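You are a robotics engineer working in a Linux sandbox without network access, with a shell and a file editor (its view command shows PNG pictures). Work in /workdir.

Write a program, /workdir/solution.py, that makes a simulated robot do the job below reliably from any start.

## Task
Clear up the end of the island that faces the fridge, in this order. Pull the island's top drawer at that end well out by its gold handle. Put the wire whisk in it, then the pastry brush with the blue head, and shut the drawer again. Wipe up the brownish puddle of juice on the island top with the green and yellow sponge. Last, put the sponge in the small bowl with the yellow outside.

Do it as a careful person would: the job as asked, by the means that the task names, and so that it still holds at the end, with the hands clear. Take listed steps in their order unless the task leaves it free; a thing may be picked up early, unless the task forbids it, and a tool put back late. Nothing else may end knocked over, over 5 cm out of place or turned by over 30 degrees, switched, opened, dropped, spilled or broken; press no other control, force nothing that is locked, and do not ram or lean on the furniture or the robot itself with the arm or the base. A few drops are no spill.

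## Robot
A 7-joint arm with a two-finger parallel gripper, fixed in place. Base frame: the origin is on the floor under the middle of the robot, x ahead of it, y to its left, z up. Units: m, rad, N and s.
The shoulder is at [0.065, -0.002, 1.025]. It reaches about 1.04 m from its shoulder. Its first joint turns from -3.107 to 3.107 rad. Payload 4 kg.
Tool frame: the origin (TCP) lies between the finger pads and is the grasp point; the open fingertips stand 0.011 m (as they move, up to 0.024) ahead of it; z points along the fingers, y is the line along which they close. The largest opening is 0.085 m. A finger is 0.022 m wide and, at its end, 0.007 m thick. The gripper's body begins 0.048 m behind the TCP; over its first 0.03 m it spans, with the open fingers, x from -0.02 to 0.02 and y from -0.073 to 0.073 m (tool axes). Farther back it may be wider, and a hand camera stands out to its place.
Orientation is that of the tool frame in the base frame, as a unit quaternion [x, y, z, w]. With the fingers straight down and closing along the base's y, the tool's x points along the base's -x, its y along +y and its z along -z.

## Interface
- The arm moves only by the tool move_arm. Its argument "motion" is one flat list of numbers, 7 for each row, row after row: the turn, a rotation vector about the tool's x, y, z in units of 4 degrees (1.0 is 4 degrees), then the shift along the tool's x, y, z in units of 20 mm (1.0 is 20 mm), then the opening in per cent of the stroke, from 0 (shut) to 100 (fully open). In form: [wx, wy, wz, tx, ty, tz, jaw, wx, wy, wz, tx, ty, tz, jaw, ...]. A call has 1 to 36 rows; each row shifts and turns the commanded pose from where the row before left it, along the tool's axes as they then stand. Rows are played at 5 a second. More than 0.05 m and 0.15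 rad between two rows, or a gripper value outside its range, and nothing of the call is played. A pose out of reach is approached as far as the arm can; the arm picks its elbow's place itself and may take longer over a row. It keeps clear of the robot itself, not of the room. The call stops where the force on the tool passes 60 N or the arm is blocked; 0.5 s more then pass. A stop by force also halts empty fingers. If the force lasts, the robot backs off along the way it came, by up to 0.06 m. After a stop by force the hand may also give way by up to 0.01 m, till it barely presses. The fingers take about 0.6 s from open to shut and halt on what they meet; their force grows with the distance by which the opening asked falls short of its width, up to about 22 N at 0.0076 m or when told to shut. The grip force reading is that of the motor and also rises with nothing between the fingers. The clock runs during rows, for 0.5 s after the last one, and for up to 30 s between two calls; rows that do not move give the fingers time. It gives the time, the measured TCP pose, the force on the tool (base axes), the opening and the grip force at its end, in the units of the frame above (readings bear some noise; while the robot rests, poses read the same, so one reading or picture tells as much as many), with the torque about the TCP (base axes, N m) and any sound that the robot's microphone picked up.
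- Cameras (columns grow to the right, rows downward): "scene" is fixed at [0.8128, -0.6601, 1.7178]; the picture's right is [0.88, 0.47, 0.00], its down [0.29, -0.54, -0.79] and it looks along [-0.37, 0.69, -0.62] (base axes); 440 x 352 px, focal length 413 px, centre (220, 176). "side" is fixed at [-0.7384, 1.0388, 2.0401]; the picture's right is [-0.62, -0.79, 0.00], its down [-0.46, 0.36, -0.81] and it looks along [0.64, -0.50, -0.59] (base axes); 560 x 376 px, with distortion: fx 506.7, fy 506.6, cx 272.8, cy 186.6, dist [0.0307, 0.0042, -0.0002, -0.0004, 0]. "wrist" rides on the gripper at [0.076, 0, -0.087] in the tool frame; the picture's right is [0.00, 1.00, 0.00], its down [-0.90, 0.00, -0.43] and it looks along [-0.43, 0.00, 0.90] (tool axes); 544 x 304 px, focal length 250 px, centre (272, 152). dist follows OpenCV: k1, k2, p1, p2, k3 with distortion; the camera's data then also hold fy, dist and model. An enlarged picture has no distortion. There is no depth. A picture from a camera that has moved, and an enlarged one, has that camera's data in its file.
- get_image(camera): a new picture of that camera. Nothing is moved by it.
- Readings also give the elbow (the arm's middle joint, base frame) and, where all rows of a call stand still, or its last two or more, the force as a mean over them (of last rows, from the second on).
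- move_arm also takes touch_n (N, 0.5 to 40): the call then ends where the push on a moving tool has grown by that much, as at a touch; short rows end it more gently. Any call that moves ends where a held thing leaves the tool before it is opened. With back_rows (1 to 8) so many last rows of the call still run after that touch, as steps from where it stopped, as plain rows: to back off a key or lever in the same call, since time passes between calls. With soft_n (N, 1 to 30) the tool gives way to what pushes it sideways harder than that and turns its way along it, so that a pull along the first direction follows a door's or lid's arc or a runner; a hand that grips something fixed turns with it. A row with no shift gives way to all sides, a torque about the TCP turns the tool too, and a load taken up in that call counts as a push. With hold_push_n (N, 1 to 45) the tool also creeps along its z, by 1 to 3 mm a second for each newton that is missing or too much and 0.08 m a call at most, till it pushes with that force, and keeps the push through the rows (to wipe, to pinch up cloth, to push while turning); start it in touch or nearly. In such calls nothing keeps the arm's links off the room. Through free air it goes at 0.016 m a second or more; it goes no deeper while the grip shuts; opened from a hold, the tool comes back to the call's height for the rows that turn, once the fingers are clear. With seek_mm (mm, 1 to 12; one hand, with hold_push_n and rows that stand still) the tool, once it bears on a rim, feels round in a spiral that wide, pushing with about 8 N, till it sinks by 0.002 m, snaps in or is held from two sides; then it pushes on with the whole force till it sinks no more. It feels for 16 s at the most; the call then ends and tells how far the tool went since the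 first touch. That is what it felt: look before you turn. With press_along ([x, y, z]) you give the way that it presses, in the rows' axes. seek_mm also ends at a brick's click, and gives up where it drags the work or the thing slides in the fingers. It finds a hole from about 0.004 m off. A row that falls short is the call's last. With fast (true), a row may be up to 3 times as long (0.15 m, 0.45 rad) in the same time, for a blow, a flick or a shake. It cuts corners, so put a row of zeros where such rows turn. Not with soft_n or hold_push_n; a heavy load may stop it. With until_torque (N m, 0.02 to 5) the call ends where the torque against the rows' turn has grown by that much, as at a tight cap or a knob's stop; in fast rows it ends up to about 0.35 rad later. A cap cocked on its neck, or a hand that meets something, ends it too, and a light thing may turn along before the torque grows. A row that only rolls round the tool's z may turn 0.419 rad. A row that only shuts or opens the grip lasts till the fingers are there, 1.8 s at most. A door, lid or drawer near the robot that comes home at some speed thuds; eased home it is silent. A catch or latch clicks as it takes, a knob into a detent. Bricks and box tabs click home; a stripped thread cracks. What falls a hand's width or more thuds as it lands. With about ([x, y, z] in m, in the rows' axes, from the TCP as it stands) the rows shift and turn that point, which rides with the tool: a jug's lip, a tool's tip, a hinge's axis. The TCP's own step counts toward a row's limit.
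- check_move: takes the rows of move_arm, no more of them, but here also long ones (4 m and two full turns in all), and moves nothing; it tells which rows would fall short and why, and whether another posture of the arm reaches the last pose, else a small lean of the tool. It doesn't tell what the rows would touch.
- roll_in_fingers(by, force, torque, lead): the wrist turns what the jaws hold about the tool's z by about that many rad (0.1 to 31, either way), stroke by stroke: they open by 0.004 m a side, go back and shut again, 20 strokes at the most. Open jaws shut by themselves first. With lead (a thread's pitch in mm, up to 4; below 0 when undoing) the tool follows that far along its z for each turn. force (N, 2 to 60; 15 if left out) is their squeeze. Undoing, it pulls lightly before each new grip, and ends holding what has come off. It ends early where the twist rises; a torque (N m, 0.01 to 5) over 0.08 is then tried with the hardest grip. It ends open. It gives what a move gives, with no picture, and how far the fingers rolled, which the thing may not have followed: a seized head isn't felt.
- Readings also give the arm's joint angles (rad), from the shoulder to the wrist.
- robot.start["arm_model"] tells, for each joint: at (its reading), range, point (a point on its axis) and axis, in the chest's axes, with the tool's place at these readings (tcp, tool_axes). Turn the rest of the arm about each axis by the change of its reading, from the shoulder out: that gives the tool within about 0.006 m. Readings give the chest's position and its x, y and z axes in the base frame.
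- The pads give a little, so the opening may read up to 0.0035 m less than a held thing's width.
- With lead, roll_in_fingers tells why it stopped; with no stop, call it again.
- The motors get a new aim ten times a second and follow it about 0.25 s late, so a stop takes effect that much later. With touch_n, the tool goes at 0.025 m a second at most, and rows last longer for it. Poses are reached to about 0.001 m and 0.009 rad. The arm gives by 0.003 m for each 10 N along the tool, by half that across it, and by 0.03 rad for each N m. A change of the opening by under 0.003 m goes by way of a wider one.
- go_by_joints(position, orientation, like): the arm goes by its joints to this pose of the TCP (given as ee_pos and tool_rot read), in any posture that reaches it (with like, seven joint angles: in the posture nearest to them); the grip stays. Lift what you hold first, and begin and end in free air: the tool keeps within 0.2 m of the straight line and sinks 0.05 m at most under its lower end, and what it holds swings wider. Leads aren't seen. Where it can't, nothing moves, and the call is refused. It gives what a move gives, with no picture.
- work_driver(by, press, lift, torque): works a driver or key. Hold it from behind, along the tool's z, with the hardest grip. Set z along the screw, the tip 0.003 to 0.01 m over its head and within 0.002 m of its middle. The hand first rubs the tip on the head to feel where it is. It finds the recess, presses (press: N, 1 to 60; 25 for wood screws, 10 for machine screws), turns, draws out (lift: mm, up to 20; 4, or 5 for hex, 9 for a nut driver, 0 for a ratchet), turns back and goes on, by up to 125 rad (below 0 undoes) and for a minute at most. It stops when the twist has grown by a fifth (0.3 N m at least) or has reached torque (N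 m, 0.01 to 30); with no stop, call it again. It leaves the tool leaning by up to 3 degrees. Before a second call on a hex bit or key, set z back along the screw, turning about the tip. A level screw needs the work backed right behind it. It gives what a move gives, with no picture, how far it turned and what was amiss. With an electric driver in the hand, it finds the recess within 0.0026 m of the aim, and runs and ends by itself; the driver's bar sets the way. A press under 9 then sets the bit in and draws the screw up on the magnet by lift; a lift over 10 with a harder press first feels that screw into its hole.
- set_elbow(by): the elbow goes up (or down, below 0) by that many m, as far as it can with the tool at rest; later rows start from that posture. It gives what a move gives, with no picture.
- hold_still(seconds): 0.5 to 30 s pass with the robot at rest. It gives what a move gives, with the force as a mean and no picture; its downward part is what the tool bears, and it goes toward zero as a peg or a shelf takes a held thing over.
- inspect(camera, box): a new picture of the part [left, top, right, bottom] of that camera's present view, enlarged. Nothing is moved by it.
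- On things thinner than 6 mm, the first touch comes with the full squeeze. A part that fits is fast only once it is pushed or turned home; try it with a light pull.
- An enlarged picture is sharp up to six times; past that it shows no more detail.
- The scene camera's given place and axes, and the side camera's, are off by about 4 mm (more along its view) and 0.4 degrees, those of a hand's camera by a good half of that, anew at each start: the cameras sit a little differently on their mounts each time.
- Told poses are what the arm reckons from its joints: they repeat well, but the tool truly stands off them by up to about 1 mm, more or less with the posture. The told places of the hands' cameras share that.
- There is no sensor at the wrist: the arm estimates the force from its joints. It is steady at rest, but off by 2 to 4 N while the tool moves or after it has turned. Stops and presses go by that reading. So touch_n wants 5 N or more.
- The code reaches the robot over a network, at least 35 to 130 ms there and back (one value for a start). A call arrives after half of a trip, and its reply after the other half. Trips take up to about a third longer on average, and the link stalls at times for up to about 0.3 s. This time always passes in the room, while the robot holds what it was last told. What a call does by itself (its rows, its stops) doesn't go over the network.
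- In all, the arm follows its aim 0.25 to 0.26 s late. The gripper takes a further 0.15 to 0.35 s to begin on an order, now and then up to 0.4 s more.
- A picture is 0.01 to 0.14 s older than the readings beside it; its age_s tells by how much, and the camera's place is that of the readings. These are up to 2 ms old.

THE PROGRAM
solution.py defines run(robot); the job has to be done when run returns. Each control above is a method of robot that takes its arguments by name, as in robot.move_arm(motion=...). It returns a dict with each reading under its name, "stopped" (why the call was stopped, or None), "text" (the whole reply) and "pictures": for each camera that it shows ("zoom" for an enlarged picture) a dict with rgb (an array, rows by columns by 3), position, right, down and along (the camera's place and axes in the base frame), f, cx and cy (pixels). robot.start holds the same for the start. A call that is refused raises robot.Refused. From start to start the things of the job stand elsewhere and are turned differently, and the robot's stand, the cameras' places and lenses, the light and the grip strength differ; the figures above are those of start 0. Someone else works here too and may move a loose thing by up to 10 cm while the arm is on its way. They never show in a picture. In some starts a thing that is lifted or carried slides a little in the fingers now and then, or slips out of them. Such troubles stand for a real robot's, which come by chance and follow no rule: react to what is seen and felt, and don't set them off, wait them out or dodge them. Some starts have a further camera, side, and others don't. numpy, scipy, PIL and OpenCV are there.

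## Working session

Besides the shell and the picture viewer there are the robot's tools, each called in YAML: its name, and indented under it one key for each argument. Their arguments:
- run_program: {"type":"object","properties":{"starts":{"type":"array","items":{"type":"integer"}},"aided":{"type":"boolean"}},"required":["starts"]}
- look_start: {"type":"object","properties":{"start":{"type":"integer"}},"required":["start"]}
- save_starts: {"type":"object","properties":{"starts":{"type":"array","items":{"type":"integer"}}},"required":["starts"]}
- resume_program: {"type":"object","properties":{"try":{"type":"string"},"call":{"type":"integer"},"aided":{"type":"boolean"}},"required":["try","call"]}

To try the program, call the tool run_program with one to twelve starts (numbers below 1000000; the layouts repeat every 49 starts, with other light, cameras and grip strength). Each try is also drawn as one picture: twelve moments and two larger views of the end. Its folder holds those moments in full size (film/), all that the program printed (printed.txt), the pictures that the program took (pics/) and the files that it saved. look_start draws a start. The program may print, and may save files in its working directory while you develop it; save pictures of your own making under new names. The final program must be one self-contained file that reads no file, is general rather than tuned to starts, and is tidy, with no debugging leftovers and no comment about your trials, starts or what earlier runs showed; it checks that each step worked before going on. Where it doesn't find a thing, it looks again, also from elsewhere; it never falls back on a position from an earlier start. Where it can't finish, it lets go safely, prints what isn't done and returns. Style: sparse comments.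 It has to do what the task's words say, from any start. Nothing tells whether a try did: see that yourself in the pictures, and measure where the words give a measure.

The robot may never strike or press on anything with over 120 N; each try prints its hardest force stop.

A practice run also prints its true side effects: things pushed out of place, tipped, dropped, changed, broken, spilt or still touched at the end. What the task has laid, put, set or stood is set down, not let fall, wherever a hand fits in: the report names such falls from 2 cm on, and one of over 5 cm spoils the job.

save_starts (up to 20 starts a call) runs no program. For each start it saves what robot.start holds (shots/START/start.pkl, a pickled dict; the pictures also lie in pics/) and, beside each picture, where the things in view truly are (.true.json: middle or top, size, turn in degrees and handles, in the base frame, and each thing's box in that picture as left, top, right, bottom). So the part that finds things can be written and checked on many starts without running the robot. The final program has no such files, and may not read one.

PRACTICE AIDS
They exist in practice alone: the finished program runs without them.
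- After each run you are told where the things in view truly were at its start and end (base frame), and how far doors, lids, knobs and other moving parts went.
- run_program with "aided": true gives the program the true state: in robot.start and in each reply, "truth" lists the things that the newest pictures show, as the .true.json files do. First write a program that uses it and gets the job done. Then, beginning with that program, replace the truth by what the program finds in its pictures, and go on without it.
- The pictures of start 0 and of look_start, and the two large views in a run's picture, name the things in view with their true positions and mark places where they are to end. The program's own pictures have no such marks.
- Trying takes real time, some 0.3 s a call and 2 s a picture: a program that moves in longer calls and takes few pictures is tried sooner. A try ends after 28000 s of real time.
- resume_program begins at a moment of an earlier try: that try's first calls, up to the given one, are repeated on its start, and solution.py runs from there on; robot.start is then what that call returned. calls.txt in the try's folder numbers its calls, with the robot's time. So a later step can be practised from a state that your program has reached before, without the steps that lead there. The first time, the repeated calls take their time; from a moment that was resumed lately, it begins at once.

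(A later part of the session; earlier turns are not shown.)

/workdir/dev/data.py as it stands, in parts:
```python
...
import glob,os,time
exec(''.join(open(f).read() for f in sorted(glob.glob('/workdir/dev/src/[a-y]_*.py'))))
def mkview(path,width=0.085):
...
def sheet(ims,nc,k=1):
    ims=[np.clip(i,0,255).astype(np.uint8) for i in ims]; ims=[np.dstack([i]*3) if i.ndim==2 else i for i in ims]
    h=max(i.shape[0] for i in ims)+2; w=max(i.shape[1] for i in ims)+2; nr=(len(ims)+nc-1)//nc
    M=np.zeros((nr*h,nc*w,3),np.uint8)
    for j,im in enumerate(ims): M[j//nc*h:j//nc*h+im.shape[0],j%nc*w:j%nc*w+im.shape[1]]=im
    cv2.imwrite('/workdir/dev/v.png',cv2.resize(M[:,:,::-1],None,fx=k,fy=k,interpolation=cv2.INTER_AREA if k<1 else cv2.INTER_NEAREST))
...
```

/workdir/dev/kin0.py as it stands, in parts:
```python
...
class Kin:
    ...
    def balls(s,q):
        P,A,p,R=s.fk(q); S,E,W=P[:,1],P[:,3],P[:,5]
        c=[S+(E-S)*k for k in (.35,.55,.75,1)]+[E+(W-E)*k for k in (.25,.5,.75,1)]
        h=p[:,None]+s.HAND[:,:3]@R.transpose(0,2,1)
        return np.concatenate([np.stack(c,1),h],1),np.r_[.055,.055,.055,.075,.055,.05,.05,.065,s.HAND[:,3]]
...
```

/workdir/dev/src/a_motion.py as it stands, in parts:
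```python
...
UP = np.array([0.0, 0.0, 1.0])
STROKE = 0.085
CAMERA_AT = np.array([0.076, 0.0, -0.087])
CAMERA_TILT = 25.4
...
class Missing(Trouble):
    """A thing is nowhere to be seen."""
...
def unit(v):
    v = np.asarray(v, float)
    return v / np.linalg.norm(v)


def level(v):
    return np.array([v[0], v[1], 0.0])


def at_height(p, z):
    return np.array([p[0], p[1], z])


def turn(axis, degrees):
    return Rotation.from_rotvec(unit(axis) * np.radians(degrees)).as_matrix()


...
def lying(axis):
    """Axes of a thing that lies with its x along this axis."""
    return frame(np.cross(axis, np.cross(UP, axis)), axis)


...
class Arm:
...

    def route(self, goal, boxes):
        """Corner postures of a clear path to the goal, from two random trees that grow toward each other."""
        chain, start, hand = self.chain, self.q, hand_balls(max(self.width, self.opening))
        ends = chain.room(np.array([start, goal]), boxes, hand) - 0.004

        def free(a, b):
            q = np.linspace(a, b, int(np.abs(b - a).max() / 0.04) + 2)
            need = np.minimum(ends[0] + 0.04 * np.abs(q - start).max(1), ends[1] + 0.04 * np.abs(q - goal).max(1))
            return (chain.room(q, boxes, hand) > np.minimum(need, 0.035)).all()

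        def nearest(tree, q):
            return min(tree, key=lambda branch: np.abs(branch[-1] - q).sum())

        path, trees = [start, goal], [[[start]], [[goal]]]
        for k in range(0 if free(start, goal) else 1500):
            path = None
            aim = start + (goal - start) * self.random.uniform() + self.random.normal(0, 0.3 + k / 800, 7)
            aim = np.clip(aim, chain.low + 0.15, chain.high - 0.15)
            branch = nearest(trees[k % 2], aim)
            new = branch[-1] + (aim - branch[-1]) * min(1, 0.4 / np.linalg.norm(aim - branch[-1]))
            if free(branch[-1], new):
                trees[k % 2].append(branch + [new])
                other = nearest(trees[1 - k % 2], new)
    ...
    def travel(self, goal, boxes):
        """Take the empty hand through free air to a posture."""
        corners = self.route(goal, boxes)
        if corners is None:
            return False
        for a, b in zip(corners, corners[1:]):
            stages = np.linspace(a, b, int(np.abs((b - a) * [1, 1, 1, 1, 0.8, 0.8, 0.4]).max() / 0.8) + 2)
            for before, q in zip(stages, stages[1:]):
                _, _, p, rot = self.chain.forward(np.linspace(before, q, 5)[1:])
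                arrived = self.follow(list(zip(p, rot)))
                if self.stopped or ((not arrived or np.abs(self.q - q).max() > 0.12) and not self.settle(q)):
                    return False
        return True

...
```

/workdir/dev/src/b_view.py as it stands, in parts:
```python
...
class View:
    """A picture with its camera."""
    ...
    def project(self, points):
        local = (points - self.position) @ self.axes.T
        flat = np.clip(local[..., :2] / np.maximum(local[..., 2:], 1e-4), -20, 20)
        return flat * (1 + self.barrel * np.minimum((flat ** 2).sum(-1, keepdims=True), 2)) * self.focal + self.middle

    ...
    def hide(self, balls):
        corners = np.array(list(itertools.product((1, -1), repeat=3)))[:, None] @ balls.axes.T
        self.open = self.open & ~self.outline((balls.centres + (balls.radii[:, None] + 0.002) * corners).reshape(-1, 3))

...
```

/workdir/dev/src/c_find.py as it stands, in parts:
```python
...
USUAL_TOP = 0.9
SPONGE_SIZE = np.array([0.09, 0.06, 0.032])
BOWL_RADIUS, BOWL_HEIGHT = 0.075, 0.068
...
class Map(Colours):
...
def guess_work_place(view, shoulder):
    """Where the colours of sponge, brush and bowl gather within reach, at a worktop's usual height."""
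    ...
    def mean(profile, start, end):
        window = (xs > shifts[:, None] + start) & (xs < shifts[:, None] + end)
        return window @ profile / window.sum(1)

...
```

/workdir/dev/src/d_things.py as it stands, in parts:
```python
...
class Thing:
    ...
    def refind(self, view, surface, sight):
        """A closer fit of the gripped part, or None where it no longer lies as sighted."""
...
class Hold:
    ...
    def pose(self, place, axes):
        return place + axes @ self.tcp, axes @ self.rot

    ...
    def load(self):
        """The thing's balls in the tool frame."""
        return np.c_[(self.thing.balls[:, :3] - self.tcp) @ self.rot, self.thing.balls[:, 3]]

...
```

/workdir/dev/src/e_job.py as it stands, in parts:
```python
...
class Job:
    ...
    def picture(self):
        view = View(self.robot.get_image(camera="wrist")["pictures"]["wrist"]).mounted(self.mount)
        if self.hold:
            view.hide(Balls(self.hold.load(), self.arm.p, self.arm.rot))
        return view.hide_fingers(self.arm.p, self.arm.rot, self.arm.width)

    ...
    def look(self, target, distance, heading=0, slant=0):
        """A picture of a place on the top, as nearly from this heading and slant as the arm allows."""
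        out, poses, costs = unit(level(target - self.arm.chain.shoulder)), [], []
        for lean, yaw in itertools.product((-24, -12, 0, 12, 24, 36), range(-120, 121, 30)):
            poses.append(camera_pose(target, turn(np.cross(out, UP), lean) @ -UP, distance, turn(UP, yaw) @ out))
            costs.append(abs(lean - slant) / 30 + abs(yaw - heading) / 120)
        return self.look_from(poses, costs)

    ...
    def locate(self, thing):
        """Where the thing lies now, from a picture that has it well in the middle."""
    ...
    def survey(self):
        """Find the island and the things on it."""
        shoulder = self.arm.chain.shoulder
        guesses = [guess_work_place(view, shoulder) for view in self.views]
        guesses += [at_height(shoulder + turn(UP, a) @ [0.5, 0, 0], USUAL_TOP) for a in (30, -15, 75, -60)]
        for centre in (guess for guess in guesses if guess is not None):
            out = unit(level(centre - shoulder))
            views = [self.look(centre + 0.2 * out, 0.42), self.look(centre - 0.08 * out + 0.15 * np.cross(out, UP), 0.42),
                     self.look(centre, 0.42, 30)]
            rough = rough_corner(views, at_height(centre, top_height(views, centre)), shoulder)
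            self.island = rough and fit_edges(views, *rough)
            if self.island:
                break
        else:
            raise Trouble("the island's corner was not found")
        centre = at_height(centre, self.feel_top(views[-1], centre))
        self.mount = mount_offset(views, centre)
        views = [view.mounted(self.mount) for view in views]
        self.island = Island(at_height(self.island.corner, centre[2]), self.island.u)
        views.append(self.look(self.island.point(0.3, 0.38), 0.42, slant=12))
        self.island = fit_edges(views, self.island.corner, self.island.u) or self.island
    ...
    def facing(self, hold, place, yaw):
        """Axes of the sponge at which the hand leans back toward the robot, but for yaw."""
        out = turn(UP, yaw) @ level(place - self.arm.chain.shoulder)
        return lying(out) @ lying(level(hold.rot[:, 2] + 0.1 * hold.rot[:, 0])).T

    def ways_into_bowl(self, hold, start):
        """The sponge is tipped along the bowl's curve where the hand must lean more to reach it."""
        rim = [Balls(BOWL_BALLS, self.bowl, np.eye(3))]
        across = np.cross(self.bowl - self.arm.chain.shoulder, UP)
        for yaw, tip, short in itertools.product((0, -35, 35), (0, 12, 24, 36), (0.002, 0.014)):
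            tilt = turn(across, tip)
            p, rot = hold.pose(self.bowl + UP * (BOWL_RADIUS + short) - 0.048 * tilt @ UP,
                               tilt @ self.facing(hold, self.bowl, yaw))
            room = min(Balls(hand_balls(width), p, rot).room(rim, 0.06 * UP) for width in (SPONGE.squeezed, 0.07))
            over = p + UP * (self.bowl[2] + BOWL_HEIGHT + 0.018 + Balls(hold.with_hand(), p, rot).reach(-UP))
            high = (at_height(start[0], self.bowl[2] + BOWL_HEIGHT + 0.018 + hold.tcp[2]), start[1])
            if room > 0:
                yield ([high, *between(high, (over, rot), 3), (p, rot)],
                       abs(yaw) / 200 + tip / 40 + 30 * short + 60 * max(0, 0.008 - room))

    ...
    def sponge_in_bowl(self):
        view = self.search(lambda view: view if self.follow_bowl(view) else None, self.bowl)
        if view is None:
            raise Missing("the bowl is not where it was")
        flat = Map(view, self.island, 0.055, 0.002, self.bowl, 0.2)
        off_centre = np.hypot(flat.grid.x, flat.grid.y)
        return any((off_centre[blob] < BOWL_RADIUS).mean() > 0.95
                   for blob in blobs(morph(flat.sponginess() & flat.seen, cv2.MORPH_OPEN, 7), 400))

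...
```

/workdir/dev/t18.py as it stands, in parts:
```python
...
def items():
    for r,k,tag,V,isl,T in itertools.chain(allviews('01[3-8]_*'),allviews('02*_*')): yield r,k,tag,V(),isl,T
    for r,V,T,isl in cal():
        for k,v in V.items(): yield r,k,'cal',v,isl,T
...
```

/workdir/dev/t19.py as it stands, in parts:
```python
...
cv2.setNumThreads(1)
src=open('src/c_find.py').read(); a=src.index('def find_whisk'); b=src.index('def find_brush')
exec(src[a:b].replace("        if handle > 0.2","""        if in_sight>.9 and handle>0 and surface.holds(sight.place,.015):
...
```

save_starts:
  starts: [5000,5001,5002,5003,5004,5005,5006,5007,5008,5009,5010,5011,5012,5013,5014,5015,5016,5017,5018,5019]

```text
shots/5000: start.pkl, pics/000_scene.true.json, pics/000_wrist.true.json, pics/000_side.true.json
shots/5001: start.pkl, pics/000_scene.true.json, pics/000_wrist.true.json, pics/000_side.true.json
shots/5002: start.pkl, pics/000_scene.true.json, pics/000_wrist.true.json, pics/000_side.true.json
shots/5003: start.pkl, pics/000_scene.true.json, pics/000_wrist.true.json, pics/000_side.true.json
shots/5004: start.pkl, pics/000_scene.true.json, pics/000_wrist.true.json, pics/000_side.true.json
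shots/5005: start.pkl, pics/000_scene.true.json, pics/000_wrist.true.json, pics/000_side.true.json
shots/5006: start.pkl, pics/000_scene.true.json, pics/000_wrist.true.json, pics/000_side.true.json
shots/5007: start.pkl, pics/000_scene.true.json, pics/000_wrist.true.json, pics/000_side.true.json
shots/5008: start.pkl, pics/000_scene.true.json, pics/000_wrist.true.json, pics/000_side.true.json
shots/5009: start.pkl, pics/000_scene.true.json, pics/000_wrist.true.json, pics/000_side.true.json
shots/5010: start.pkl, pics/000_scene.true.json, pics/000_wrist.true.json, pics/000_side.true.json
shots/5011: start.pkl, pics/000_scene.true.json, pics/000_wrist.true.json, pics/000_side.true.json
shots/5012: start.pkl, pics/000_scene.true.json, pics/000_wrist.true.json, pics/000_side.true.json
shots/5013: start.pkl, pics/000_scene.true.json, pics/000_wrist.true.json, pics/000_side.true.json
shots/5014: start.pkl, pics/000_scene.true.json, pics/000_wrist.true.json, pics/000_side.true.json
shots/5015: start.pkl, pics/000_scene.true.json, pics/000_wrist.true.json, pics/000_side.true.json
shots/5016: start.pkl, pics/000_scene.true.json, pics/000_wrist.true.json, pics/000_side.true.json
shots/5017: start.pkl, pics/000_scene.true.json, pics/000_wrist.true.json, pics/000_side.true.json
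shots/5018: start.pkl, pics/000_scene.true.json, pics/000_wrist.true.json, pics/000_side.true.json
shots/5019: start.pkl, pics/000_scene.true.json, pics/000_wrist.true.json, pics/000_side.true.json
```

save_starts:
  starts: [5020,5021,5022,5023,5024,5025,5026,5027,5028,5029,5030,5031,5032,5033,5034,5035,5036,5037,5038,5039]

```text
shots/5020: start.pkl, pics/000_scene.true.json, pics/000_wrist.true.json, pics/000_side.true.json
shots/5021: start.pkl, pics/000_scene.true.json, pics/000_wrist.true.json, pics/000_side.true.json
shots/5022: start.pkl, pics/000_scene.true.json, pics/000_wrist.true.json, pics/000_side.true.json
shots/5023: start.pkl, pics/000_scene.true.json, pics/000_wrist.true.json, pics/000_side.true.json
shots/5024: start.pkl, pics/000_scene.true.json, pics/000_wrist.true.json, pics/000_side.true.json
shots/5025: start.pkl, pics/000_scene.true.json, pics/000_wrist.true.json, pics/000_side.true.json
shots/5026: start.pkl, pics/000_scene.true.json, pics/000_wrist.true.json, pics/000_side.true.json
shots/5027: start.pkl, pics/000_scene.true.json, pics/000_wrist.true.json, pics/000_side.true.json
shots/5028: start.pkl, pics/000_scene.true.json, pics/000_wrist.true.json, pics/000_side.true.json
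shots/5029: start.pkl, pics/000_scene.true.json, pics/000_wrist.true.json, pics/000_side.true.json
shots/5030: start.pkl, pics/000_scene.true.json, pics/000_wrist.true.json, pics/000_side.true.json
shots/5031: start.pkl, pics/000_scene.true.json, pics/000_wrist.true.json, pics/000_side.true.json
shots/5032: start.pkl, pics/000_scene.true.json, pics/000_wrist.true.json, pics/000_side.true.json
shots/5033: start.pkl, pics/000_scene.true.json, pics/000_wrist.true.json, pics/000_side.true.json
shots/5034: start.pkl, pics/000_scene.true.json, pics/000_wrist.true.json, pics/000_side.true.json
shots/5035: start.pkl, pics/000_scene.true.json, pics/000_wrist.true.json, pics/000_side.true.json
shots/5036: start.pkl, pics/000_scene.true.json, pics/000_wrist.true.json, pics/000_side.true.json
shots/5037: start.pkl, pics/000_scene.true.json, pics/000_wrist.true.json, pics/000_side.true.json
shots/5038: start.pkl, pics/000_scene.true.json, pics/000_wrist.true.json, pics/000_side.true.json
shots/5039: start.pkl, pics/000_scene.true.json, pics/000_wrist.true.json, pics/000_side.true.json
```

save_starts:
  starts: [5040,5041,5042,5043,5044,5045,5046,5047,5048,5049,5050,5051,5052,5053,5054,5055,5056,5057,5058,5059]

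```text
shots/5040: start.pkl, pics/000_scene.true.json, pics/000_wrist.true.json, pics/000_side.true.json
shots/5041: start.pkl, pics/000_scene.true.json, pics/000_wrist.true.json, pics/000_side.true.json
shots/5042: start.pkl, pics/000_scene.true.json, pics/000_wrist.true.json, pics/000_side.true.json
shots/5043: start.pkl, pics/000_scene.true.json, pics/000_wrist.true.json, pics/000_side.true.json
shots/5044: start.pkl, pics/000_scene.true.json, pics/000_wrist.true.json, pics/000_side.true.json
shots/5045: start.pkl, pics/000_scene.true.json, pics/000_wrist.true.json, pics/000_side.true.json
shots/5046: start.pkl, pics/000_scene.true.json, pics/000_wrist.true.json, pics/000_side.true.json
shots/5047: start.pkl, pics/000_scene.true.json, pics/000_wrist.true.json, pics/000_side.true.json
shots/5048: start.pkl, pics/000_scene.true.json, pics/000_wrist.true.json, pics/000_side.true.json
shots/5049: start.pkl, pics/000_scene.true.json, pics/000_wrist.true.json, pics/000_side.true.json
shots/5050: start.pkl, pics/000_scene.true.json, pics/000_wrist.true.json, pics/000_side.true.json
shots/5051: start.pkl, pics/000_scene.true.json, pics/000_wrist.true.json, pics/000_side.true.json
shots/5052: start.pkl, pics/000_scene.true.json, pics/000_wrist.true.json, pics/000_side.true.json
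shots/5053: start.pkl, pics/000_scene.true.json, pics/000_wrist.true.json, pics/000_side.true.json
shots/5054: start.pkl, pics/000_scene.true.json, pics/000_wrist.true.json, pics/000_side.true.json
shots/5055: start.pkl, pics/000_scene.true.json, pics/000_wrist.true.json, pics/000_side.true.json
shots/5056: start.pkl, pics/000_scene.true.json, pics/000_wrist.true.json, pics/000_side.true.json
shots/5057: start.pkl, pics/000_scene.true.json, pics/000_wrist.true.json, pics/000_side.true.json
shots/5058: start.pkl, pics/000_scene.true.json, pics/000_wrist.true.json, pics/000_side.true.json
shots/5059: start.pkl, pics/000_scene.true.json, pics/000_wrist.true.json, pics/000_side.true.json
```

```bash
cd /workdir/dev; cat > t39.py <<'E'
from data import *
ims=[]
for i in (146,0,13,21,5,9):
    s,T=load(i)
    for n,p in s['pictures'].items():
        if n=='wrist': continue
        v=View(p); im=v.rgb.copy(); c=v.project(np.array([-0.04,0.19,1.54])); d=(np.array([-0.04,0.19,1.54])-v.position)@v.axes[2]
        if not (0<c[0]<im.shape[1] and 20<c[1]<im.shape[0]): continue
        cv2.circle(im,tuple(c.astype(int)),int(0.12*v.focal[0]/d),(255,0,0),1); ims.append(im)
sheet(ims[:6],3,1)
E
python3 t39.py
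```

```text
(no output)
```

View /workdir/dev/v.png

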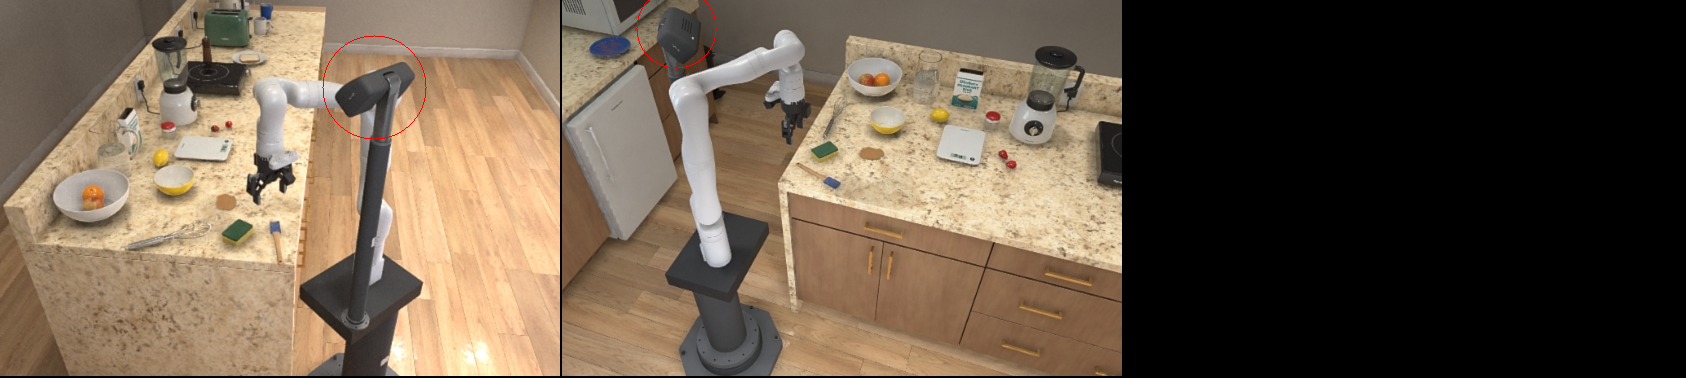

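```bash
cd /workdir/dev; python3 - <<'E'
import re
def sub(f,a,b):
    s=open(f).read(); assert s.count(a)==1,(f,a,s.count(a)); open(f,'w').write(s.replace(a,b))
A='src/a_motion.py'; J='src/e_job.py'; D='src/d_things.py'
sub(A,'def route(self, goal, boxes):','def route(self, goal, boxes, wanted):')
sub(A,'np.minimum(need, 0.035)','np.minimum(need, wanted)')
sub(A,'0 if free(start, goal) else 1500','0 if free(start, goal) else 1000')
sub(A,'corners = self.route(goal, boxes)\n','corners = self.route(goal, boxes, 0.035) or self.route(goal, boxes, 0.018)\n')
sub(J,'''        for centre in (guess for guess in guesses if guess is not None):
            out = unit(level(centre - shoulder))
            views = [self.look(centre + 0.2 * out, 0.42), self.look(centre - 0.08 * out + 0.15 * np.cross(out, UP), 0.42),
                     self.look(centre, 0.42, 30)]
''','''        for centre in (guess for guess in guesses if guess is not None):
            axes = lying(level(centre - shoulder))
            try:
                views = [self.look(centre + axes @ [ahead, left, 0], 0.42, heading)
                         for ahead, left, heading in ((0.2, 0, 0), (-0.08, -0.15, 0), (0, 0, 30))]
            except Trouble:
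                continue
''')
sub(J,'''        """The sponge is tipped along the bowl's curve where the hand must lean more to reach it."""''','''        """The sponge is tipped where the hand must lean more to reach the bowl."""''')
sub(J,'''            tilt = turn(across, tip)
            p, rot = hold.pose(self.bowl + UP * (BOWL_RADIUS + short) - 0.048 * tilt @ UP,
                               tilt @ self.facing(hold, self.bowl, yaw))
''','''            axes = turn(across, tip) @ self.facing(hold, self.bowl, yaw)
            x, y, z = axes @ (CORNERS * SPONGE_SIZE / 2).T
            middle = BOWL_RADIUS - (np.sqrt((BOWL_RADIUS - 0.003) ** 2 - x ** 2 - y ** 2) + z).min()
            p, rot = hold.pose(self.bowl + UP * (middle + short) - axes[:, 2] * SPONGE_SIZE[2] / 2, axes)
''')
sub(J,'.mean() > 0.95\n','.mean() > 0.8\n')
sub(A,'STROKE = 0.085\n','CORNERS = np.array(list(itertools.product((1, -1), repeat=3)))\nSTROKE = 0.085\n')
sub('src/b_view.py','np.array(list(itertools.product((1, -1), repeat=3)))[:, None] @ balls.axes.T','CORNERS[:, None] @ balls.axes.T')
E
cat > t38.py <<'E'
from data import *
import sys,os
class R:
    Refused=ValueError
    def __init__(s,st): s.start=st
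def travel(arm,goal,boxes):
    r=arm.route(goal,boxes,.035); tag='a'
    if not r: r=arm.route(goal,boxes,.018); tag='b'
    LOG.append(tag+str(len(r)) if r else 'X')
    if r: arm.q=goal
    return bool(r)
Arm.travel=travel; Job.picture=lambda s:None
for i in sorted(map(int,os.listdir('/workdir/shots'))):
    s,T=load(i); LOG=[]
    j=Job(R(s)); ch=j.arm.chain
    G=[guess_work_place(v,ch.shoulder) for v in j.views]
    true=np.mean([T[n]['centre'] for n in ('sponge','pastry brush') if n in T],0)
    e=[None if g is None else round(float(np.linalg.norm(level(g-true))),2) for g in G]
    c=next((g for g in G if g is not None),at_height(ch.shoulder + turn(UP, 30) @ [0.5, 0, 0], USUAL_TOP))
    axes=lying(level(c-ch.shoulder))
    try: [j.look(c + axes @ [a, l, 0], 0.42, h) for a, l, h in ((0.2, 0, 0), (-0.08, -0.15, 0), (0, 0, 30))]
    except Trouble: LOG.append('FAIL')
    if any(x[0]!='a' for x in LOG) or e[0] is None or e[0]>.1: print(i,i%49,np.round(s['joint angles'][:3],2),e,LOG)
E
python3 t38.py; cat mc.py
```

```text
13 13 [-2.18 -0.44 -1.28] [0.04, 0.03] ['b3', 'a2', 'a2']
146 48 [-1.95 -0.44 -1.28] [0.05, 0.04] ['b4', 'a3', 'a3']
5056 9 [-2.1  -0.55 -1.18] [0.02, 0.03] ['b3', 'a2', 'a2']
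from data import *
import sys,types
from multiprocessing import Pool
OK=[5,7,15,34,35,40,43,4,22,23,28,29,31,36,47,44,46,21,33,38,41,8,9,11,12,14,16,24,26,30,42,48]
class Done(Exception): pass
def setup(i):
    s,T=load(i); j=Job(types.SimpleNamespace(start=s)); dr=T['left top drawer']; h=np.array(dr['handles'][0]); v=-unit(dr['axis']); u=np.cross(v,UP)
    j.island=Island(at_height(h-u*.427+v*HV,.91),u); j.drawer=Drawer(j.island,h); j.drawer.out=min(j.drawer.free_run(),.4)
    j.drawer.contents=[j.drawer.floor().box([.47,-.05,0],[.66,.4,.03])]
    A=lambda t: turn(UP,t['yaw'])@[1,0,0]; w,b,sp=T['whisk'],T['pastry brush'],T['sponge']; c=np.array(sp['corners'])
    j.sighted={WHISK:Sighting(at_height(w['centre']-A(w)*.078,.91),A(w)),BRUSH:Sighting(at_height(b['centre'],.91),A(b)),
      SPONGE:Sighting(at_height(sp['centre'],.91),unit(level(max([c[1]-c[0],c[2]-c[1]],key=np.linalg.norm))))}
    j.bowl=at_height(T['cereal bowl']['centre'],.91); return j
HV=-.02
def one(a):
    i,name,seed=a
    try: j=setup(i)
    except KeyError: return None
    rng=np.random.default_rng(seed*100+i); th={'whisk':WHISK,'brush':BRUSH}.get(name,SPONGE); s0=j.sighted[th]; b0=j.bowl
    for _ in range(200):
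        d=turn(UP,rng.uniform(0,360))@[rng.uniform(.04,.1),0,0]
        if name=='bowl':
            j.bowl=b0+d; s=s0
        else:
            ax=turn(UP,rng.uniform(-20,20))@s0.axis; s=Sighting(s0.place+(s0.axis-ax)*th.middle+d,ax)
        if j.island.holds(s.place+s.axis*th.middle*.6,.03) and Balls(th.balls,s.place,lying(s.axis)).room(j.neighbours(th))>.003: break
    else: return None
    if th is not WHISK: del j.sighted[WHISK]
    if th is SPONGE: del j.sighted[BRUSH]; j.drawer.out=0; j.puddle=j.island.point(.29,.27)[None]
    if th is BRUSH: j.drawer.contents.append(Balls(WHISK.balls,j.drawer.floor().point(.11,.09),j.island.axes))
    j.locate=lambda t:s
    def begin(ways,costs,boxes,seeds=10,on_the_way=None):
        r=j.arm.rank(ways,costs,boxes,seeds)
        if not r: raise Trouble('nogrip' if not len(ways) else 'noway')
        raise Done(r[0][0])
    j.arm.begin=begin
    try: j.take(th,j.ways_with_sponge if th is SPONGE else j.ways_into_drawer)
    except Done as e: return name,e.args[0]
    except Trouble as e:
        r=level((j.bowl if name=='bowl' else s.place)-j.arm.chain.shoulder); return name,f'{i}/{seed} {e} r{np.linalg.norm(r):.2f} a{np.degrees(np.arccos(abs(unit(r)@s.axis))):.0f}'
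if __name__=='__main__':
    m=pickle.load(open('../runs/022_start132/meta.pkl','rb')); HV=-Island(*m['extra']['island']).local(np.array(m['truth']['left top drawer']['handles'][0]))[1]; print(HV)
    for name in sys.argv[2:]:
        with Pool(2) as P: R=[r[1] for r in P.map(one,[(i,name,s) for i in OK for s in range(int(sys.argv[1]))],1) if r]
        print(name,len(R),np.percentile([r for r in R if not isinstance(r,str)],[50,90,100]).round(1),[r for r in R if isinstance(r,str)],flush=True)
```

```bash
cd /workdir/dev; cat > ed.py <<'E'
def sub(f,a,b):
    f='/workdir/dev/src/'+{'A':'a_motion.py','B':'b_view.py','C':'c_find.py','D':'d_things.py','J':'e_job.py','F':'f_run.py'}[f]
    s=open(f).read(); assert s.count(a)==1,(f,a,s.count(a)); open(f,'w').write(s.replace(a,b))
E
python3 - <<'E'
from ed import sub
sub('J','''        arm = self.arm
        for _ in range(5):
            sight = self.locate(thing)
            if sight is None:
                raise Missing(f"the {thing.name} was not found")
''','''        arm, last = self.arm, None
        for _ in range(5):
            sight = self.locate(thing)
            if sight is None:
                raise Missing(f"the {thing.name} was not found")
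            seen_twice, last = last and np.linalg.norm(sight.place - last.place) < 0.004, sight
''')
sub('J','''            sight = thing.refind(self.picture(), self.island, sight)
''','''            sight = thing.refind(self.picture(), self.island, sight) or (sight if seen_twice else None)
''')
E
./mk.sh full; timeout 500 python3 mc.py 3 bowl
```

```text
0.00887475250507101
bowl 96 [0.8 1.7 3.2] ['42/2 noway r1.06 a63']
```

run_program:
  starts: [140,142,146,151,152,154,155,156,158,159,161,162]
  aided: true

```text
start 140: the program ran to its end; ended at 267 s after 112 calls; force stops 0; side effects: none; picture: runs/028_start140/film.png
truly, at the start (base frame, m): left top drawer middle [0.718, 0.554, 0.766], slid to 0.0 (shut 0.0, open 0.46); whisk middle [0.37, 0.77, 0.937], turned 90.0 degrees; pastry brush middle [0.66, 0.436, 0.916], turned 31.0 degrees; sponge middle [0.376, 0.551, 0.926]; cereal bowl middle [0.623, 0.793, 0.944], turned 81.0 degrees
truly, at the end (base frame, m): left top drawer middle [0.718, 0.554, 0.766], slid to 0.0 (shut 0.0, open 0.46); whisk middle [0.619, 0.666, 0.769], turned -1.0 degrees; pastry brush middle [0.581, 0.455, 0.748], turned 0.0 degrees; sponge middle [0.629, 0.802, 0.953]; cereal bowl middle [0.623, 0.793, 0.944], turned 81.0 degrees; lemon middle [0.8, 0.92, 0.938], turned 0.0 degrees; apple middle [0.437, 1.041, 0.955], turned 0.0 degrees; serving bowl middle [0.47, 1.05, 0.96], turned 0.0 degrees; orange middle [0.503, 1.071, 0.956], turned 39.0 degrees; water jug middle [0.72, 1.05, 1.015], turned -60.0 degrees; kitchen scale middle [0.92, 0.77, 0.919], turned 0.0 degrees
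truly, parts that move: left top drawer slides from 0 (shut) to 460 (open) mm: 0 at the start, 0 to 398.3 on the way, 0 at the end; left pantry door turns from 0 (shut) to 95 (open) degrees: 0 at the start, 0 to 0 on the way, 0 at the end; right pantry door turns from 0 (shut) to 105 (open) degrees: 0 at the start, 0 to 0 on the way, 0 at the end; kitchen scale tare button slides from 0 (shut) to 2 (open) mm: -0 at the start, -0 to -0 on the way, -0 at the end; dial turns from 0 (shut) to 355 (open) degrees: 0 at the start, 0 to 0 on the way, 0 at the end
16 19 22 15 11 20 9 All done.

start 142: the program ran to its end; ended at 301 s after 144 calls; force stops 0; side effects: none; picture: runs/028_start142/film.png
truly, at the start (base frame, m): left top drawer middle [0.468, 0.654, 0.766], slid to 0.0 (shut 0.0, open 0.46); whisk middle [0.12, 0.87, 0.937], turned 90.0 degrees; pastry brush middle [0.319, 0.506, 0.916], turned -105.0 degrees; sponge middle [0.083, 0.657, 0.926]; cereal bowl middle [0.25, 0.924, 0.944], turned -3.0 degrees
truly, at the end (base frame, m): left top drawer middle [0.468, 0.654, 0.766], slid to 0.0 (shut 0.0, open 0.46); whisk middle [0.28, 0.609, 0.769], turned -179.0 degrees; pastry brush middle [0.436, 0.581, 0.748], turned 0.0 degrees; sponge middle [0.251, 0.932, 0.952]; cereal bowl middle [0.25, 0.924, 0.944], turned -3.0 degrees; apple middle [0.187, 1.141, 0.955], turned 0.0 degrees; serving bowl middle [0.22, 1.15, 0.96], turned 0.0 degrees; orange middle [0.253, 1.171, 0.956], turned 39.0 degrees; lemon middle [0.55, 1.02, 0.938], turned 0.0 degrees
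truly, parts that move: left top drawer slides from 0 (shut) to 460 (open) mm: 0 at the start, 0 to 232.5 on the way, 0 at the end; left pantry door turns from 0 (shut) to 95 (open) degrees: 0 at the start, 0 to 0 on the way, 0 at the end; right pantry door turns from 0 (shut) to 105 (open) degrees: 0 at the start, 0 to 0 on the way, 0 at the end; kitchen scale tare button slides from 0 (shut) to 2 (open) mm: -0 at the start, -0 to -0 on the way, -0 at the end
16 27 40 17 10 22 12 All done.

start 146: the program ran to its end; ended at 302 s after 130 calls; force stops 0; side effects: none; picture: runs/028_start146/film.png
truly, at the start (base frame, m): left top drawer middle [0.568, 0.554, 0.766], slid to 0.0 (shut 0.0, open 0.46); whisk middle [0.185, 0.751, 0.937], turned -77.0 degrees; pastry brush middle [0.355, 0.413, 0.916], turned 88.0 degrees; sponge middle [0.194, 0.4, 0.926]; cereal bowl middle [0.478, 0.775, 0.944], turned 82.0 degrees
truly, at the end (base frame, m): left top drawer middle [0.568, 0.554, 0.766], slid to 0.0 (shut 0.0, open 0.46); whisk middle [0.399, 0.644, 0.769], turned 0.0 degrees; pastry brush middle [0.466, 0.456, 0.748], turned 0.0 degrees; sponge middle [0.481, 0.779, 0.951]; cereal bowl middle [0.478, 0.775, 0.944], turned 82.0 degrees; lemon middle [0.65, 0.92, 0.938], turned 0.0 degrees; kitchen scale middle [0.77, 0.77, 0.919], turned 0.0 degrees; apple middle [0.287, 1.041, 0.955], turned 0.0 degrees; serving bowl middle [0.32, 1.05, 0.96], turned 0.0 degrees
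truly, parts that move: left top drawer slides from 0 (shut) to 460 (open) mm: 0 at the start, 0 to 395.6 on the way, 0 at the end; kitchen scale tare button slides from 0 (shut) to 2 (open) mm: -0 at the start, -0 to -0 on the way, -0 at the end; left pantry door turns from 0 (shut) to 95 (open) degrees: 0 at the start, 0 to 0 on the way, 0 at the end; right pantry door turns from 0 (shut) to 105 (open) degrees: 0 at the start, 0 to 0 on the way, 0 at the end; dial turns from 0 (shut) to 355 (open) degrees: 0 at the start, 0 to 0 on the way, 0 at the end
27 21 19 18 12 22 11 All done.

start 151: the program ran to its end; ended at 251 s after 113 calls; force stops 0; side effects: none; picture: runs/028_start151/film.png
truly, at the start (base frame, m): left top drawer middle [0.722, 0.061, 0.766], slid to 0.0 (shut 0.0, open 0.46); whisk middle [0.629, 0.46, 0.937], turned 45.0 degrees; pastry brush middle [0.498, 0.089, 0.916], turned 109.0 degrees; sponge middle [0.409, 0.246, 0.926]; cereal bowl middle [0.842, 0.284, 0.944], turned -121.0 degrees
truly, at the end (base frame, m): left top drawer middle [0.722, 0.061, 0.766], slid to 0.0 (shut 0.0, open 0.46); whisk middle [0.564, 0.122, 0.769], turned 134.0 degrees; pastry brush middle [0.662, -0.006, 0.748], turned -45.0 degrees; sponge middle [0.846, 0.285, 0.951]; cereal bowl middle [0.842, 0.284, 0.944], turned -121.0 degrees; lemon middle [1.039, 0.262, 0.938], turned -45.0 degrees; kitchen scale middle [1.018, 0.071, 0.919], turned -45.0 degrees; water jug middle [1.075, 0.411, 1.015], turned -105.0 degrees; serving bowl middle [0.898, 0.587, 0.96], turned -45.0 degrees; apple middle [0.868, 0.604, 0.955], turned -45.0 degrees; orange middle [0.936, 0.579, 0.956], turned -6.0 degrees; kitchen scale tare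 button middle [0.996, -0.029, 0.929], slid to -0.0 (shut 0.0, open 0.002)
truly, parts that move: left top drawer slides from 0 (shut) to 460 (open) mm: 0 at the start, 0 to 197.1 on the way, 0 at the end; kitchen scale tare button slides from 0 (shut) to 2 (open) mm: -0 at the start, -0 to -0 on the way, -0 at the end; right pantry door turns from 0 (shut) to 105 (open) degrees: 0 at the start, 0 to 0 on the way, 0 at the end; left pantry door turns from 0 (shut) to 95 (open) degrees: 0 at the start, 0 to 0 on the way, 0 at the end; dial turns from 0 (shut) to 355 (open) degrees: 0 at the start, 0 to 0 on the way, 0 at the end
17 18 20 16 12 20 10 All done.

start 152: the program ran to its end; ended at 259 s after 119 calls; force stops 0; side effects: none; picture: runs/028_start152/film.png
truly, at the start (base frame, m): left top drawer middle [0.518, 0.604, 0.766], slid to 0.0 (shut 0.0, open 0.46); whisk middle [0.17, 0.82, 0.937], turned 90.0 degrees; pastry brush middle [0.319, 0.469, 0.916], turned 13.0 degrees; sponge middle [0.236, 0.576, 0.926]; cereal bowl middle [0.318, 0.855, 0.944], turned 117.0 degrees
truly, at the end (base frame, m): left top drawer middle [0.518, 0.604, 0.766], slid to 0.0 (shut 0.0, open 0.46); whisk middle [0.329, 0.528, 0.769], turned 179.0 degrees; pastry brush middle [0.522, 0.504, 0.748], turned 0.0 degrees; sponge middle [0.321, 0.863, 0.952]; cereal bowl middle [0.318, 0.855, 0.944], turned 117.0 degrees; apple middle [0.237, 1.091, 0.955], turned 0.0 degrees; serving bowl middle [0.27, 1.1, 0.96], turned 0.0 degrees; orange middle [0.303, 1.121, 0.956], turned 39.0 degrees
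truly, parts that move: left top drawer slides from 0 (shut) to 460 (open) mm: 0 at the start, 0 to 182.5 on the way, 0 at the end; kitchen scale tare button slides from 0 (shut) to 2 (open) mm: -0 at the start, -0 to -0 on the way, -0 at the end; left pantry door turns from 0 (shut) to 95 (open) degrees: 0 at the start, 0 to 0 on the way, 0 at the end; right pantry door turns from 0 (shut) to 105 (open) degrees: 0 at the start, 0 to 0 on the way, 0 at the end
17 21 22 19 9 21 10 All done.

start 154: the program ran to its end; ended at 264 s after 122 calls; force stops 0; side effects: none; picture: runs/028_start154/film.png
truly, at the start (base frame, m): left top drawer middle [0.518, 0.604, 0.766], slid to 0.0 (shut 0.0, open 0.46); whisk middle [0.17, 0.82, 0.937], turned 90.0 degrees; pastry brush middle [0.172, 0.464, 0.916], turned -27.0 degrees; sponge middle [0.276, 0.6, 0.926]; cereal bowl middle [0.312, 0.86, 0.944], turned 97.0 degrees
truly, at the end (base frame, m): left top drawer middle [0.518, 0.604, 0.766], slid to 0.0 (shut 0.0, open 0.46); whisk middle [0.331, 0.527, 0.769], turned 180.0 degrees; pastry brush middle [0.52, 0.506, 0.748], turned 0.0 degrees; sponge middle [0.313, 0.866, 0.951]; cereal bowl middle [0.312, 0.86, 0.944], turned 97.0 degrees; apple middle [0.237, 1.091, 0.955], turned 0.0 degrees; serving bowl middle [0.27, 1.1, 0.96], turned 0.0 degrees; orange middle [0.303, 1.121, 0.956], turned 39.0 degrees
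truly, parts that move: left top drawer slides from 0 (shut) to 460 (open) mm: 0 at the start, 0 to 182.5 on the way, 0 at the end; kitchen scale tare button slides from 0 (shut) to 2 (open) mm: -0 at the start, -0 to -0 on the way, -0 at the end; left pantry door turns from 0 (shut) to 95 (open) degrees: 0 at the start, 0 to 0 on the way, 0 at the end; right pantry door turns from 0 (shut) to 105 (open) degrees: 0 at the start, 0 to 0 on the way, 0 at the end
17 21 22 22 9 21 10 All done.

start 155: the program ran to its end; ended at 289 s after 126 calls; force stops 0; side effects: none; picture: runs/028_start155/film.png
truly, at the start (base frame, m): left top drawer middle [0.568, 0.554, 0.766], slid to 0.0 (shut 0.0, open 0.46); whisk middle [0.22, 0.77, 0.937], turned 90.0 degrees; pastry brush middle [0.323, 0.444, 0.916], turned 2.0 degrees; sponge middle [0.216, 0.553, 0.926]; cereal bowl middle [0.448, 0.812, 0.944], turned -86.0 degrees
truly, at the end (base frame, m): left top drawer middle [0.568, 0.554, 0.766], slid to 0.0 (shut 0.0, open 0.46); whisk middle [0.382, 0.665, 0.769], turned 179.0 degrees; pastry brush middle [0.503, 0.457, 0.748], turned 0.0 degrees; sponge middle [0.454, 0.823, 0.953]; cereal bowl middle [0.448, 0.812, 0.944], turned -86.0 degrees; lemon middle [0.65, 0.92, 0.938], turned 0.0 degrees; apple middle [0.287, 1.041, 0.955], turned 0.0 degrees; serving bowl middle [0.32, 1.05, 0.96], turned 0.0 degrees; orange middle [0.353, 1.071, 0.956], turned 39.0 degrees; water jug middle [0.57, 1.05, 1.015], turned -60.0 degrees; kitchen scale middle [0.77, 0.77, 0.919], turned 0.0 degrees
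truly, parts that move: left top drawer slides from 0 (shut) to 460 (open) mm: 0 at the start, 0 to 399 on the way, 0 at the end; kitchen scale tare button slides from 0 (shut) to 2 (open) mm: -0 at the start, -0 to -0 on the way, -0 at the end; left pantry door turns from 0 (shut) to 95 (open) degrees: 0 at the start, 0 to 0 on the way, 0 at the end; right pantry door turns from 0 (shut) to 105 (open) degrees: 0 at the start, 0 to 0 on the way, 0 at the end
20 22 26 18 11 19 10 All done.

start 156: the program ran to its end; ended at 293 s after 126 calls; force stops 0; side effects: none; picture: runs/028_start156/film.png
truly, at the start (base frame, m): left top drawer middle [0.618, 0.504, 0.766], slid to 0.0 (shut 0.0, open 0.46); whisk middle [0.27, 0.72, 0.937], turned 90.0 degrees; pastry brush middle [0.319, 0.368, 0.916], turned -20.0 degrees; sponge middle [0.307, 0.492, 0.926]; cereal bowl middle [0.502, 0.732, 0.944], turned 149.0 degrees
truly, at the end (base frame, m): left top drawer middle [0.618, 0.504, 0.766], slid to 0.0 (shut 0.0, open 0.46); whisk middle [0.464, 0.614, 0.769], turned 180.0 degrees; pastry brush middle [0.552, 0.404, 0.748], turned 0.0 degrees; sponge middle [0.504, 0.735, 0.951]; cereal bowl middle [0.502, 0.732, 0.944], turned 149.0 degrees; lemon middle [0.7, 0.87, 0.938], turned 0.0 degrees; apple middle [0.337, 0.991, 0.955], turned 0.0 degrees; serving bowl middle [0.37, 1.0, 0.96], turned 0.0 degrees; orange middle [0.403, 1.021, 0.956], turned 39.0 degrees; water jug middle [0.62, 1.0, 1.015], turned -60.0 degrees; kitchen scale middle [0.82, 0.72, 0.919], turned 0.0 degrees
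truly, parts that move: left top drawer slides from 0 (shut) to 460 (open) mm: 0 at the start, 0 to 394.8 on the way, 0 at the end; kitchen scale tare button slides from 0 (shut) to 2 (open) mm: -0 at the start, -0 to -0 on the way, -0 at the end; left pantry door turns from 0 (shut) to 95 (open) degrees: 0 at the start, 0 to 0 on the way, 0 at the end; right pantry door turns from 0 (shut) to 105 (open) degrees: 0 at the start, 0 to 0 on the way, 0 at the end
20 21 21 23 13 18 10 All done.

start 158: the program ran to its end; ended at 394 s after 183 calls; force stops 0; side effects: none; picture: runs/028_start158/film.png
truly, at the start (base frame, m): left top drawer middle [0.793, -0.151, 0.766], slid to 0.0 (shut 0.0, open 0.46); whisk middle [0.622, 0.21, 0.937], turned 41.0 degrees; pastry brush middle [0.595, -0.059, 0.916], turned 141.0 degrees; sponge middle [0.535, -0.148, 0.926]; cereal bowl middle [0.832, 0.142, 0.944], turned -68.0 degrees
truly, at the end (base frame, m): left top drawer middle [0.793, -0.151, 0.766], slid to 0.0 (shut 0.0, open 0.46); whisk middle [0.754, 0.046, 0.769], turned -46.0 degrees; pastry brush middle [0.675, -0.17, 0.748], turned 135.0 degrees; sponge middle [0.832, 0.141, 0.95]; cereal bowl middle [0.832, 0.142, 0.944], turned -68.0 degrees; apple middle [0.939, 0.392, 0.955], turned -45.0 degrees; serving bowl middle [0.969, 0.375, 0.96], turned -45.0 degrees; orange middle [1.007, 0.367, 0.956], turned -6.0 degrees; lemon middle [1.11, 0.05, 0.938], turned -45.0 degrees; water jug middle [1.145, 0.198, 1.015], turned -105.0 degrees
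truly, parts that move: left top drawer slides from 0 (shut) to 460 (open) mm: 0 at the start, 0 to 395 on the way, 0 at the end; kitchen scale tare button slides from 0 (shut) to 2 (open) mm: -0 at the start, -0 to -0 on the way, -0 at the end; left pantry door turns from 0 (shut) to 95 (open) degrees: 0 at the start, 0 to 0 on the way, 0 at the end; right pantry door turns from 0 (shut) to 105 (open) degrees: 0 at the start, 0 to 0 on the way, 0 at the end
17 22 83 19 12 20 10 All done.

start 159: the program ran to its end; ended at 281 s after 125 calls; force stops 0; side effects: none; picture: runs/028_start159/film.png
truly, at the start (base frame, m): left top drawer middle [0.618, 0.504, 0.766], slid to 0.0 (shut 0.0, open 0.46); whisk middle [0.27, 0.72, 0.937], turned 90.0 degrees; pastry brush middle [0.408, 0.36, 0.916], turned 23.0 degrees; sponge middle [0.264, 0.511, 0.926]; cereal bowl middle [0.516, 0.764, 0.944], turned 96.0 degrees
truly, at the end (base frame, m): left top drawer middle [0.618, 0.504, 0.766], slid to -0.0 (shut 0.0, open 0.46); whisk middle [0.502, 0.618, 0.769], turned -180.0 degrees; pastry brush middle [0.557, 0.41, 0.748], turned 0.0 degrees; sponge middle [0.519, 0.77, 0.951]; cereal bowl middle [0.516, 0.764, 0.944], turned 96.0 degrees; lemon middle [0.7, 0.87, 0.938], turned 0.0 degrees; apple middle [0.337, 0.991, 0.955], turned 0.0 degrees; serving bowl middle [0.37, 1.0, 0.96], turned 0.0 degrees; orange middle [0.403, 1.021, 0.956], turned 39.0 degrees; water jug middle [0.62, 1.0, 1.015], turned -60.0 degrees; kitchen scale middle [0.82, 0.72, 0.919], turned 0.0 degrees
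truly, parts that move: left top drawer slides from 0 (shut) to 460 (open) mm: 0 at the start, 0 to 399.6 on the way, -0 at the end; left pantry door turns from 0 (shut) to 95 (open) degrees: 0 at the start, 0 to 0 on the way, 0 at the end; right pantry door turns from 0 (shut) to 105 (open) degrees: 0 at the start, 0 to 0 on the way, 0 at the end; dial turns from 0 (shut) to 355 (open) degrees: 0 at the start, 0 to 0 on the way, 0 at the end
20 19 22 18 13 21 12 All done.

start 161: the program ran to its end; ended at 300 s after 128 calls; force stops 0; side effects: none; picture: runs/028_start161/film.png
truly, at the start (base frame, m): left top drawer middle [0.793, -0.08, 0.766], slid to 0.0 (shut 0.0, open 0.46); whisk middle [0.7, 0.318, 0.937], turned 45.0 degrees; pastry brush middle [0.643, -0.05, 0.916], turned 138.0 degrees; sponge middle [0.595, 0.122, 0.926]; cereal bowl middle [0.847, 0.204, 0.944], turned 76.0 degrees
truly, at the end (base frame, m): left top drawer middle [0.793, -0.08, 0.766], slid to 0.0002 (shut 0.0, open 0.46); whisk middle [0.722, 0.113, 0.756], turned 133.0 degrees; pastry brush middle [0.676, -0.097, 0.748], turned 135.0 degrees; sponge middle [0.848, 0.207, 0.951]; cereal bowl middle [0.847, 0.204, 0.944], turned 76.0 degrees; apple middle [0.939, 0.463, 0.955], turned -44.0 degrees; serving bowl middle [0.969, 0.446, 0.96], turned -45.0 degrees; orange middle [1.007, 0.438, 0.956], turned -6.0 degrees; lemon middle [1.11, 0.121, 0.938], turned -45.0 degrees; water jug middle [1.145, 0.269, 1.015], turned -105.0 degrees
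truly, parts that move: left top drawer slides from 0 (shut) to 460 (open) mm: 0 at the start, 0 to 397.9 on the way, 0.2 at the end; kitchen scale tare button slides from 0 (shut) to 2 (open) mm: -0 at the start, -0 to -0 on the way, -0 at the end; left pantry door turns from 0 (shut) to 95 (open) degrees: 0 at the start, 0 to 0 on the way, 0 at the end; right pantry door turns from 0 (shut) to 105 (open) degrees: 0 at the start, 0 to 0 on the way, 0 at the end
17 22 31 18 13 17 10 All done.

start 162: the program ran to its end; ended at 267 s after 122 calls; force stops 0; side effects: none; picture: runs/028_start162/film.png
truly, at the start (base frame, m): left top drawer middle [0.418, 0.604, 0.766], slid to 0.0 (shut 0.0, open 0.46); whisk middle [0.07, 0.82, 0.937], turned 90.0 degrees; pastry brush middle [0.309, 0.501, 0.916], turned -27.0 degrees; sponge middle [0.033, 0.529, 0.926]; cereal bowl middle [0.276, 0.841, 0.944], turned -89.0 degrees
truly, at the end (base frame, m): left top drawer middle [0.418, 0.604, 0.766], slid to 0.0 (shut 0.0, open 0.46); whisk middle [0.264, 0.529, 0.769], turned 180.0 degrees; pastry brush middle [0.422, 0.505, 0.748], turned 0.0 degrees; sponge middle [0.277, 0.848, 0.952]; cereal bowl middle [0.276, 0.841, 0.944], turned -89.0 degrees; lemon middle [0.5, 0.97, 0.938], turned 0.0 degrees; apple middle [0.137, 1.091, 0.955], turned 0.0 degrees; serving bowl middle [0.17, 1.1, 0.96], turned 0.0 degrees; orange middle [0.203, 1.121, 0.956], turned 39.0 degrees; water jug middle [0.42, 1.1, 1.015], turned -60.0 degrees; kitchen scale middle [0.62, 0.82, 0.919], turned 0.0 degrees
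truly, parts that move: left top drawer slides from 0 (shut) to 460 (open) mm: 0 at the start, 0 to 182.5 on the way, 0 at the end; kitchen scale tare button slides from 0 (shut) to 2 (open) mm: -0 at the start, -0 to -0 on the way, -0 at the end; left pantry door turns from 0 (shut) to 95 (open) degrees: 0 at the start, 0 to 0 on the way, 0 at the end; right pantry door turns from 0 (shut) to 105 (open) degrees: 0 at the start, 0 to 0 on the way, 0 at the end
13 23 26 19 11 21 9 All done.
```

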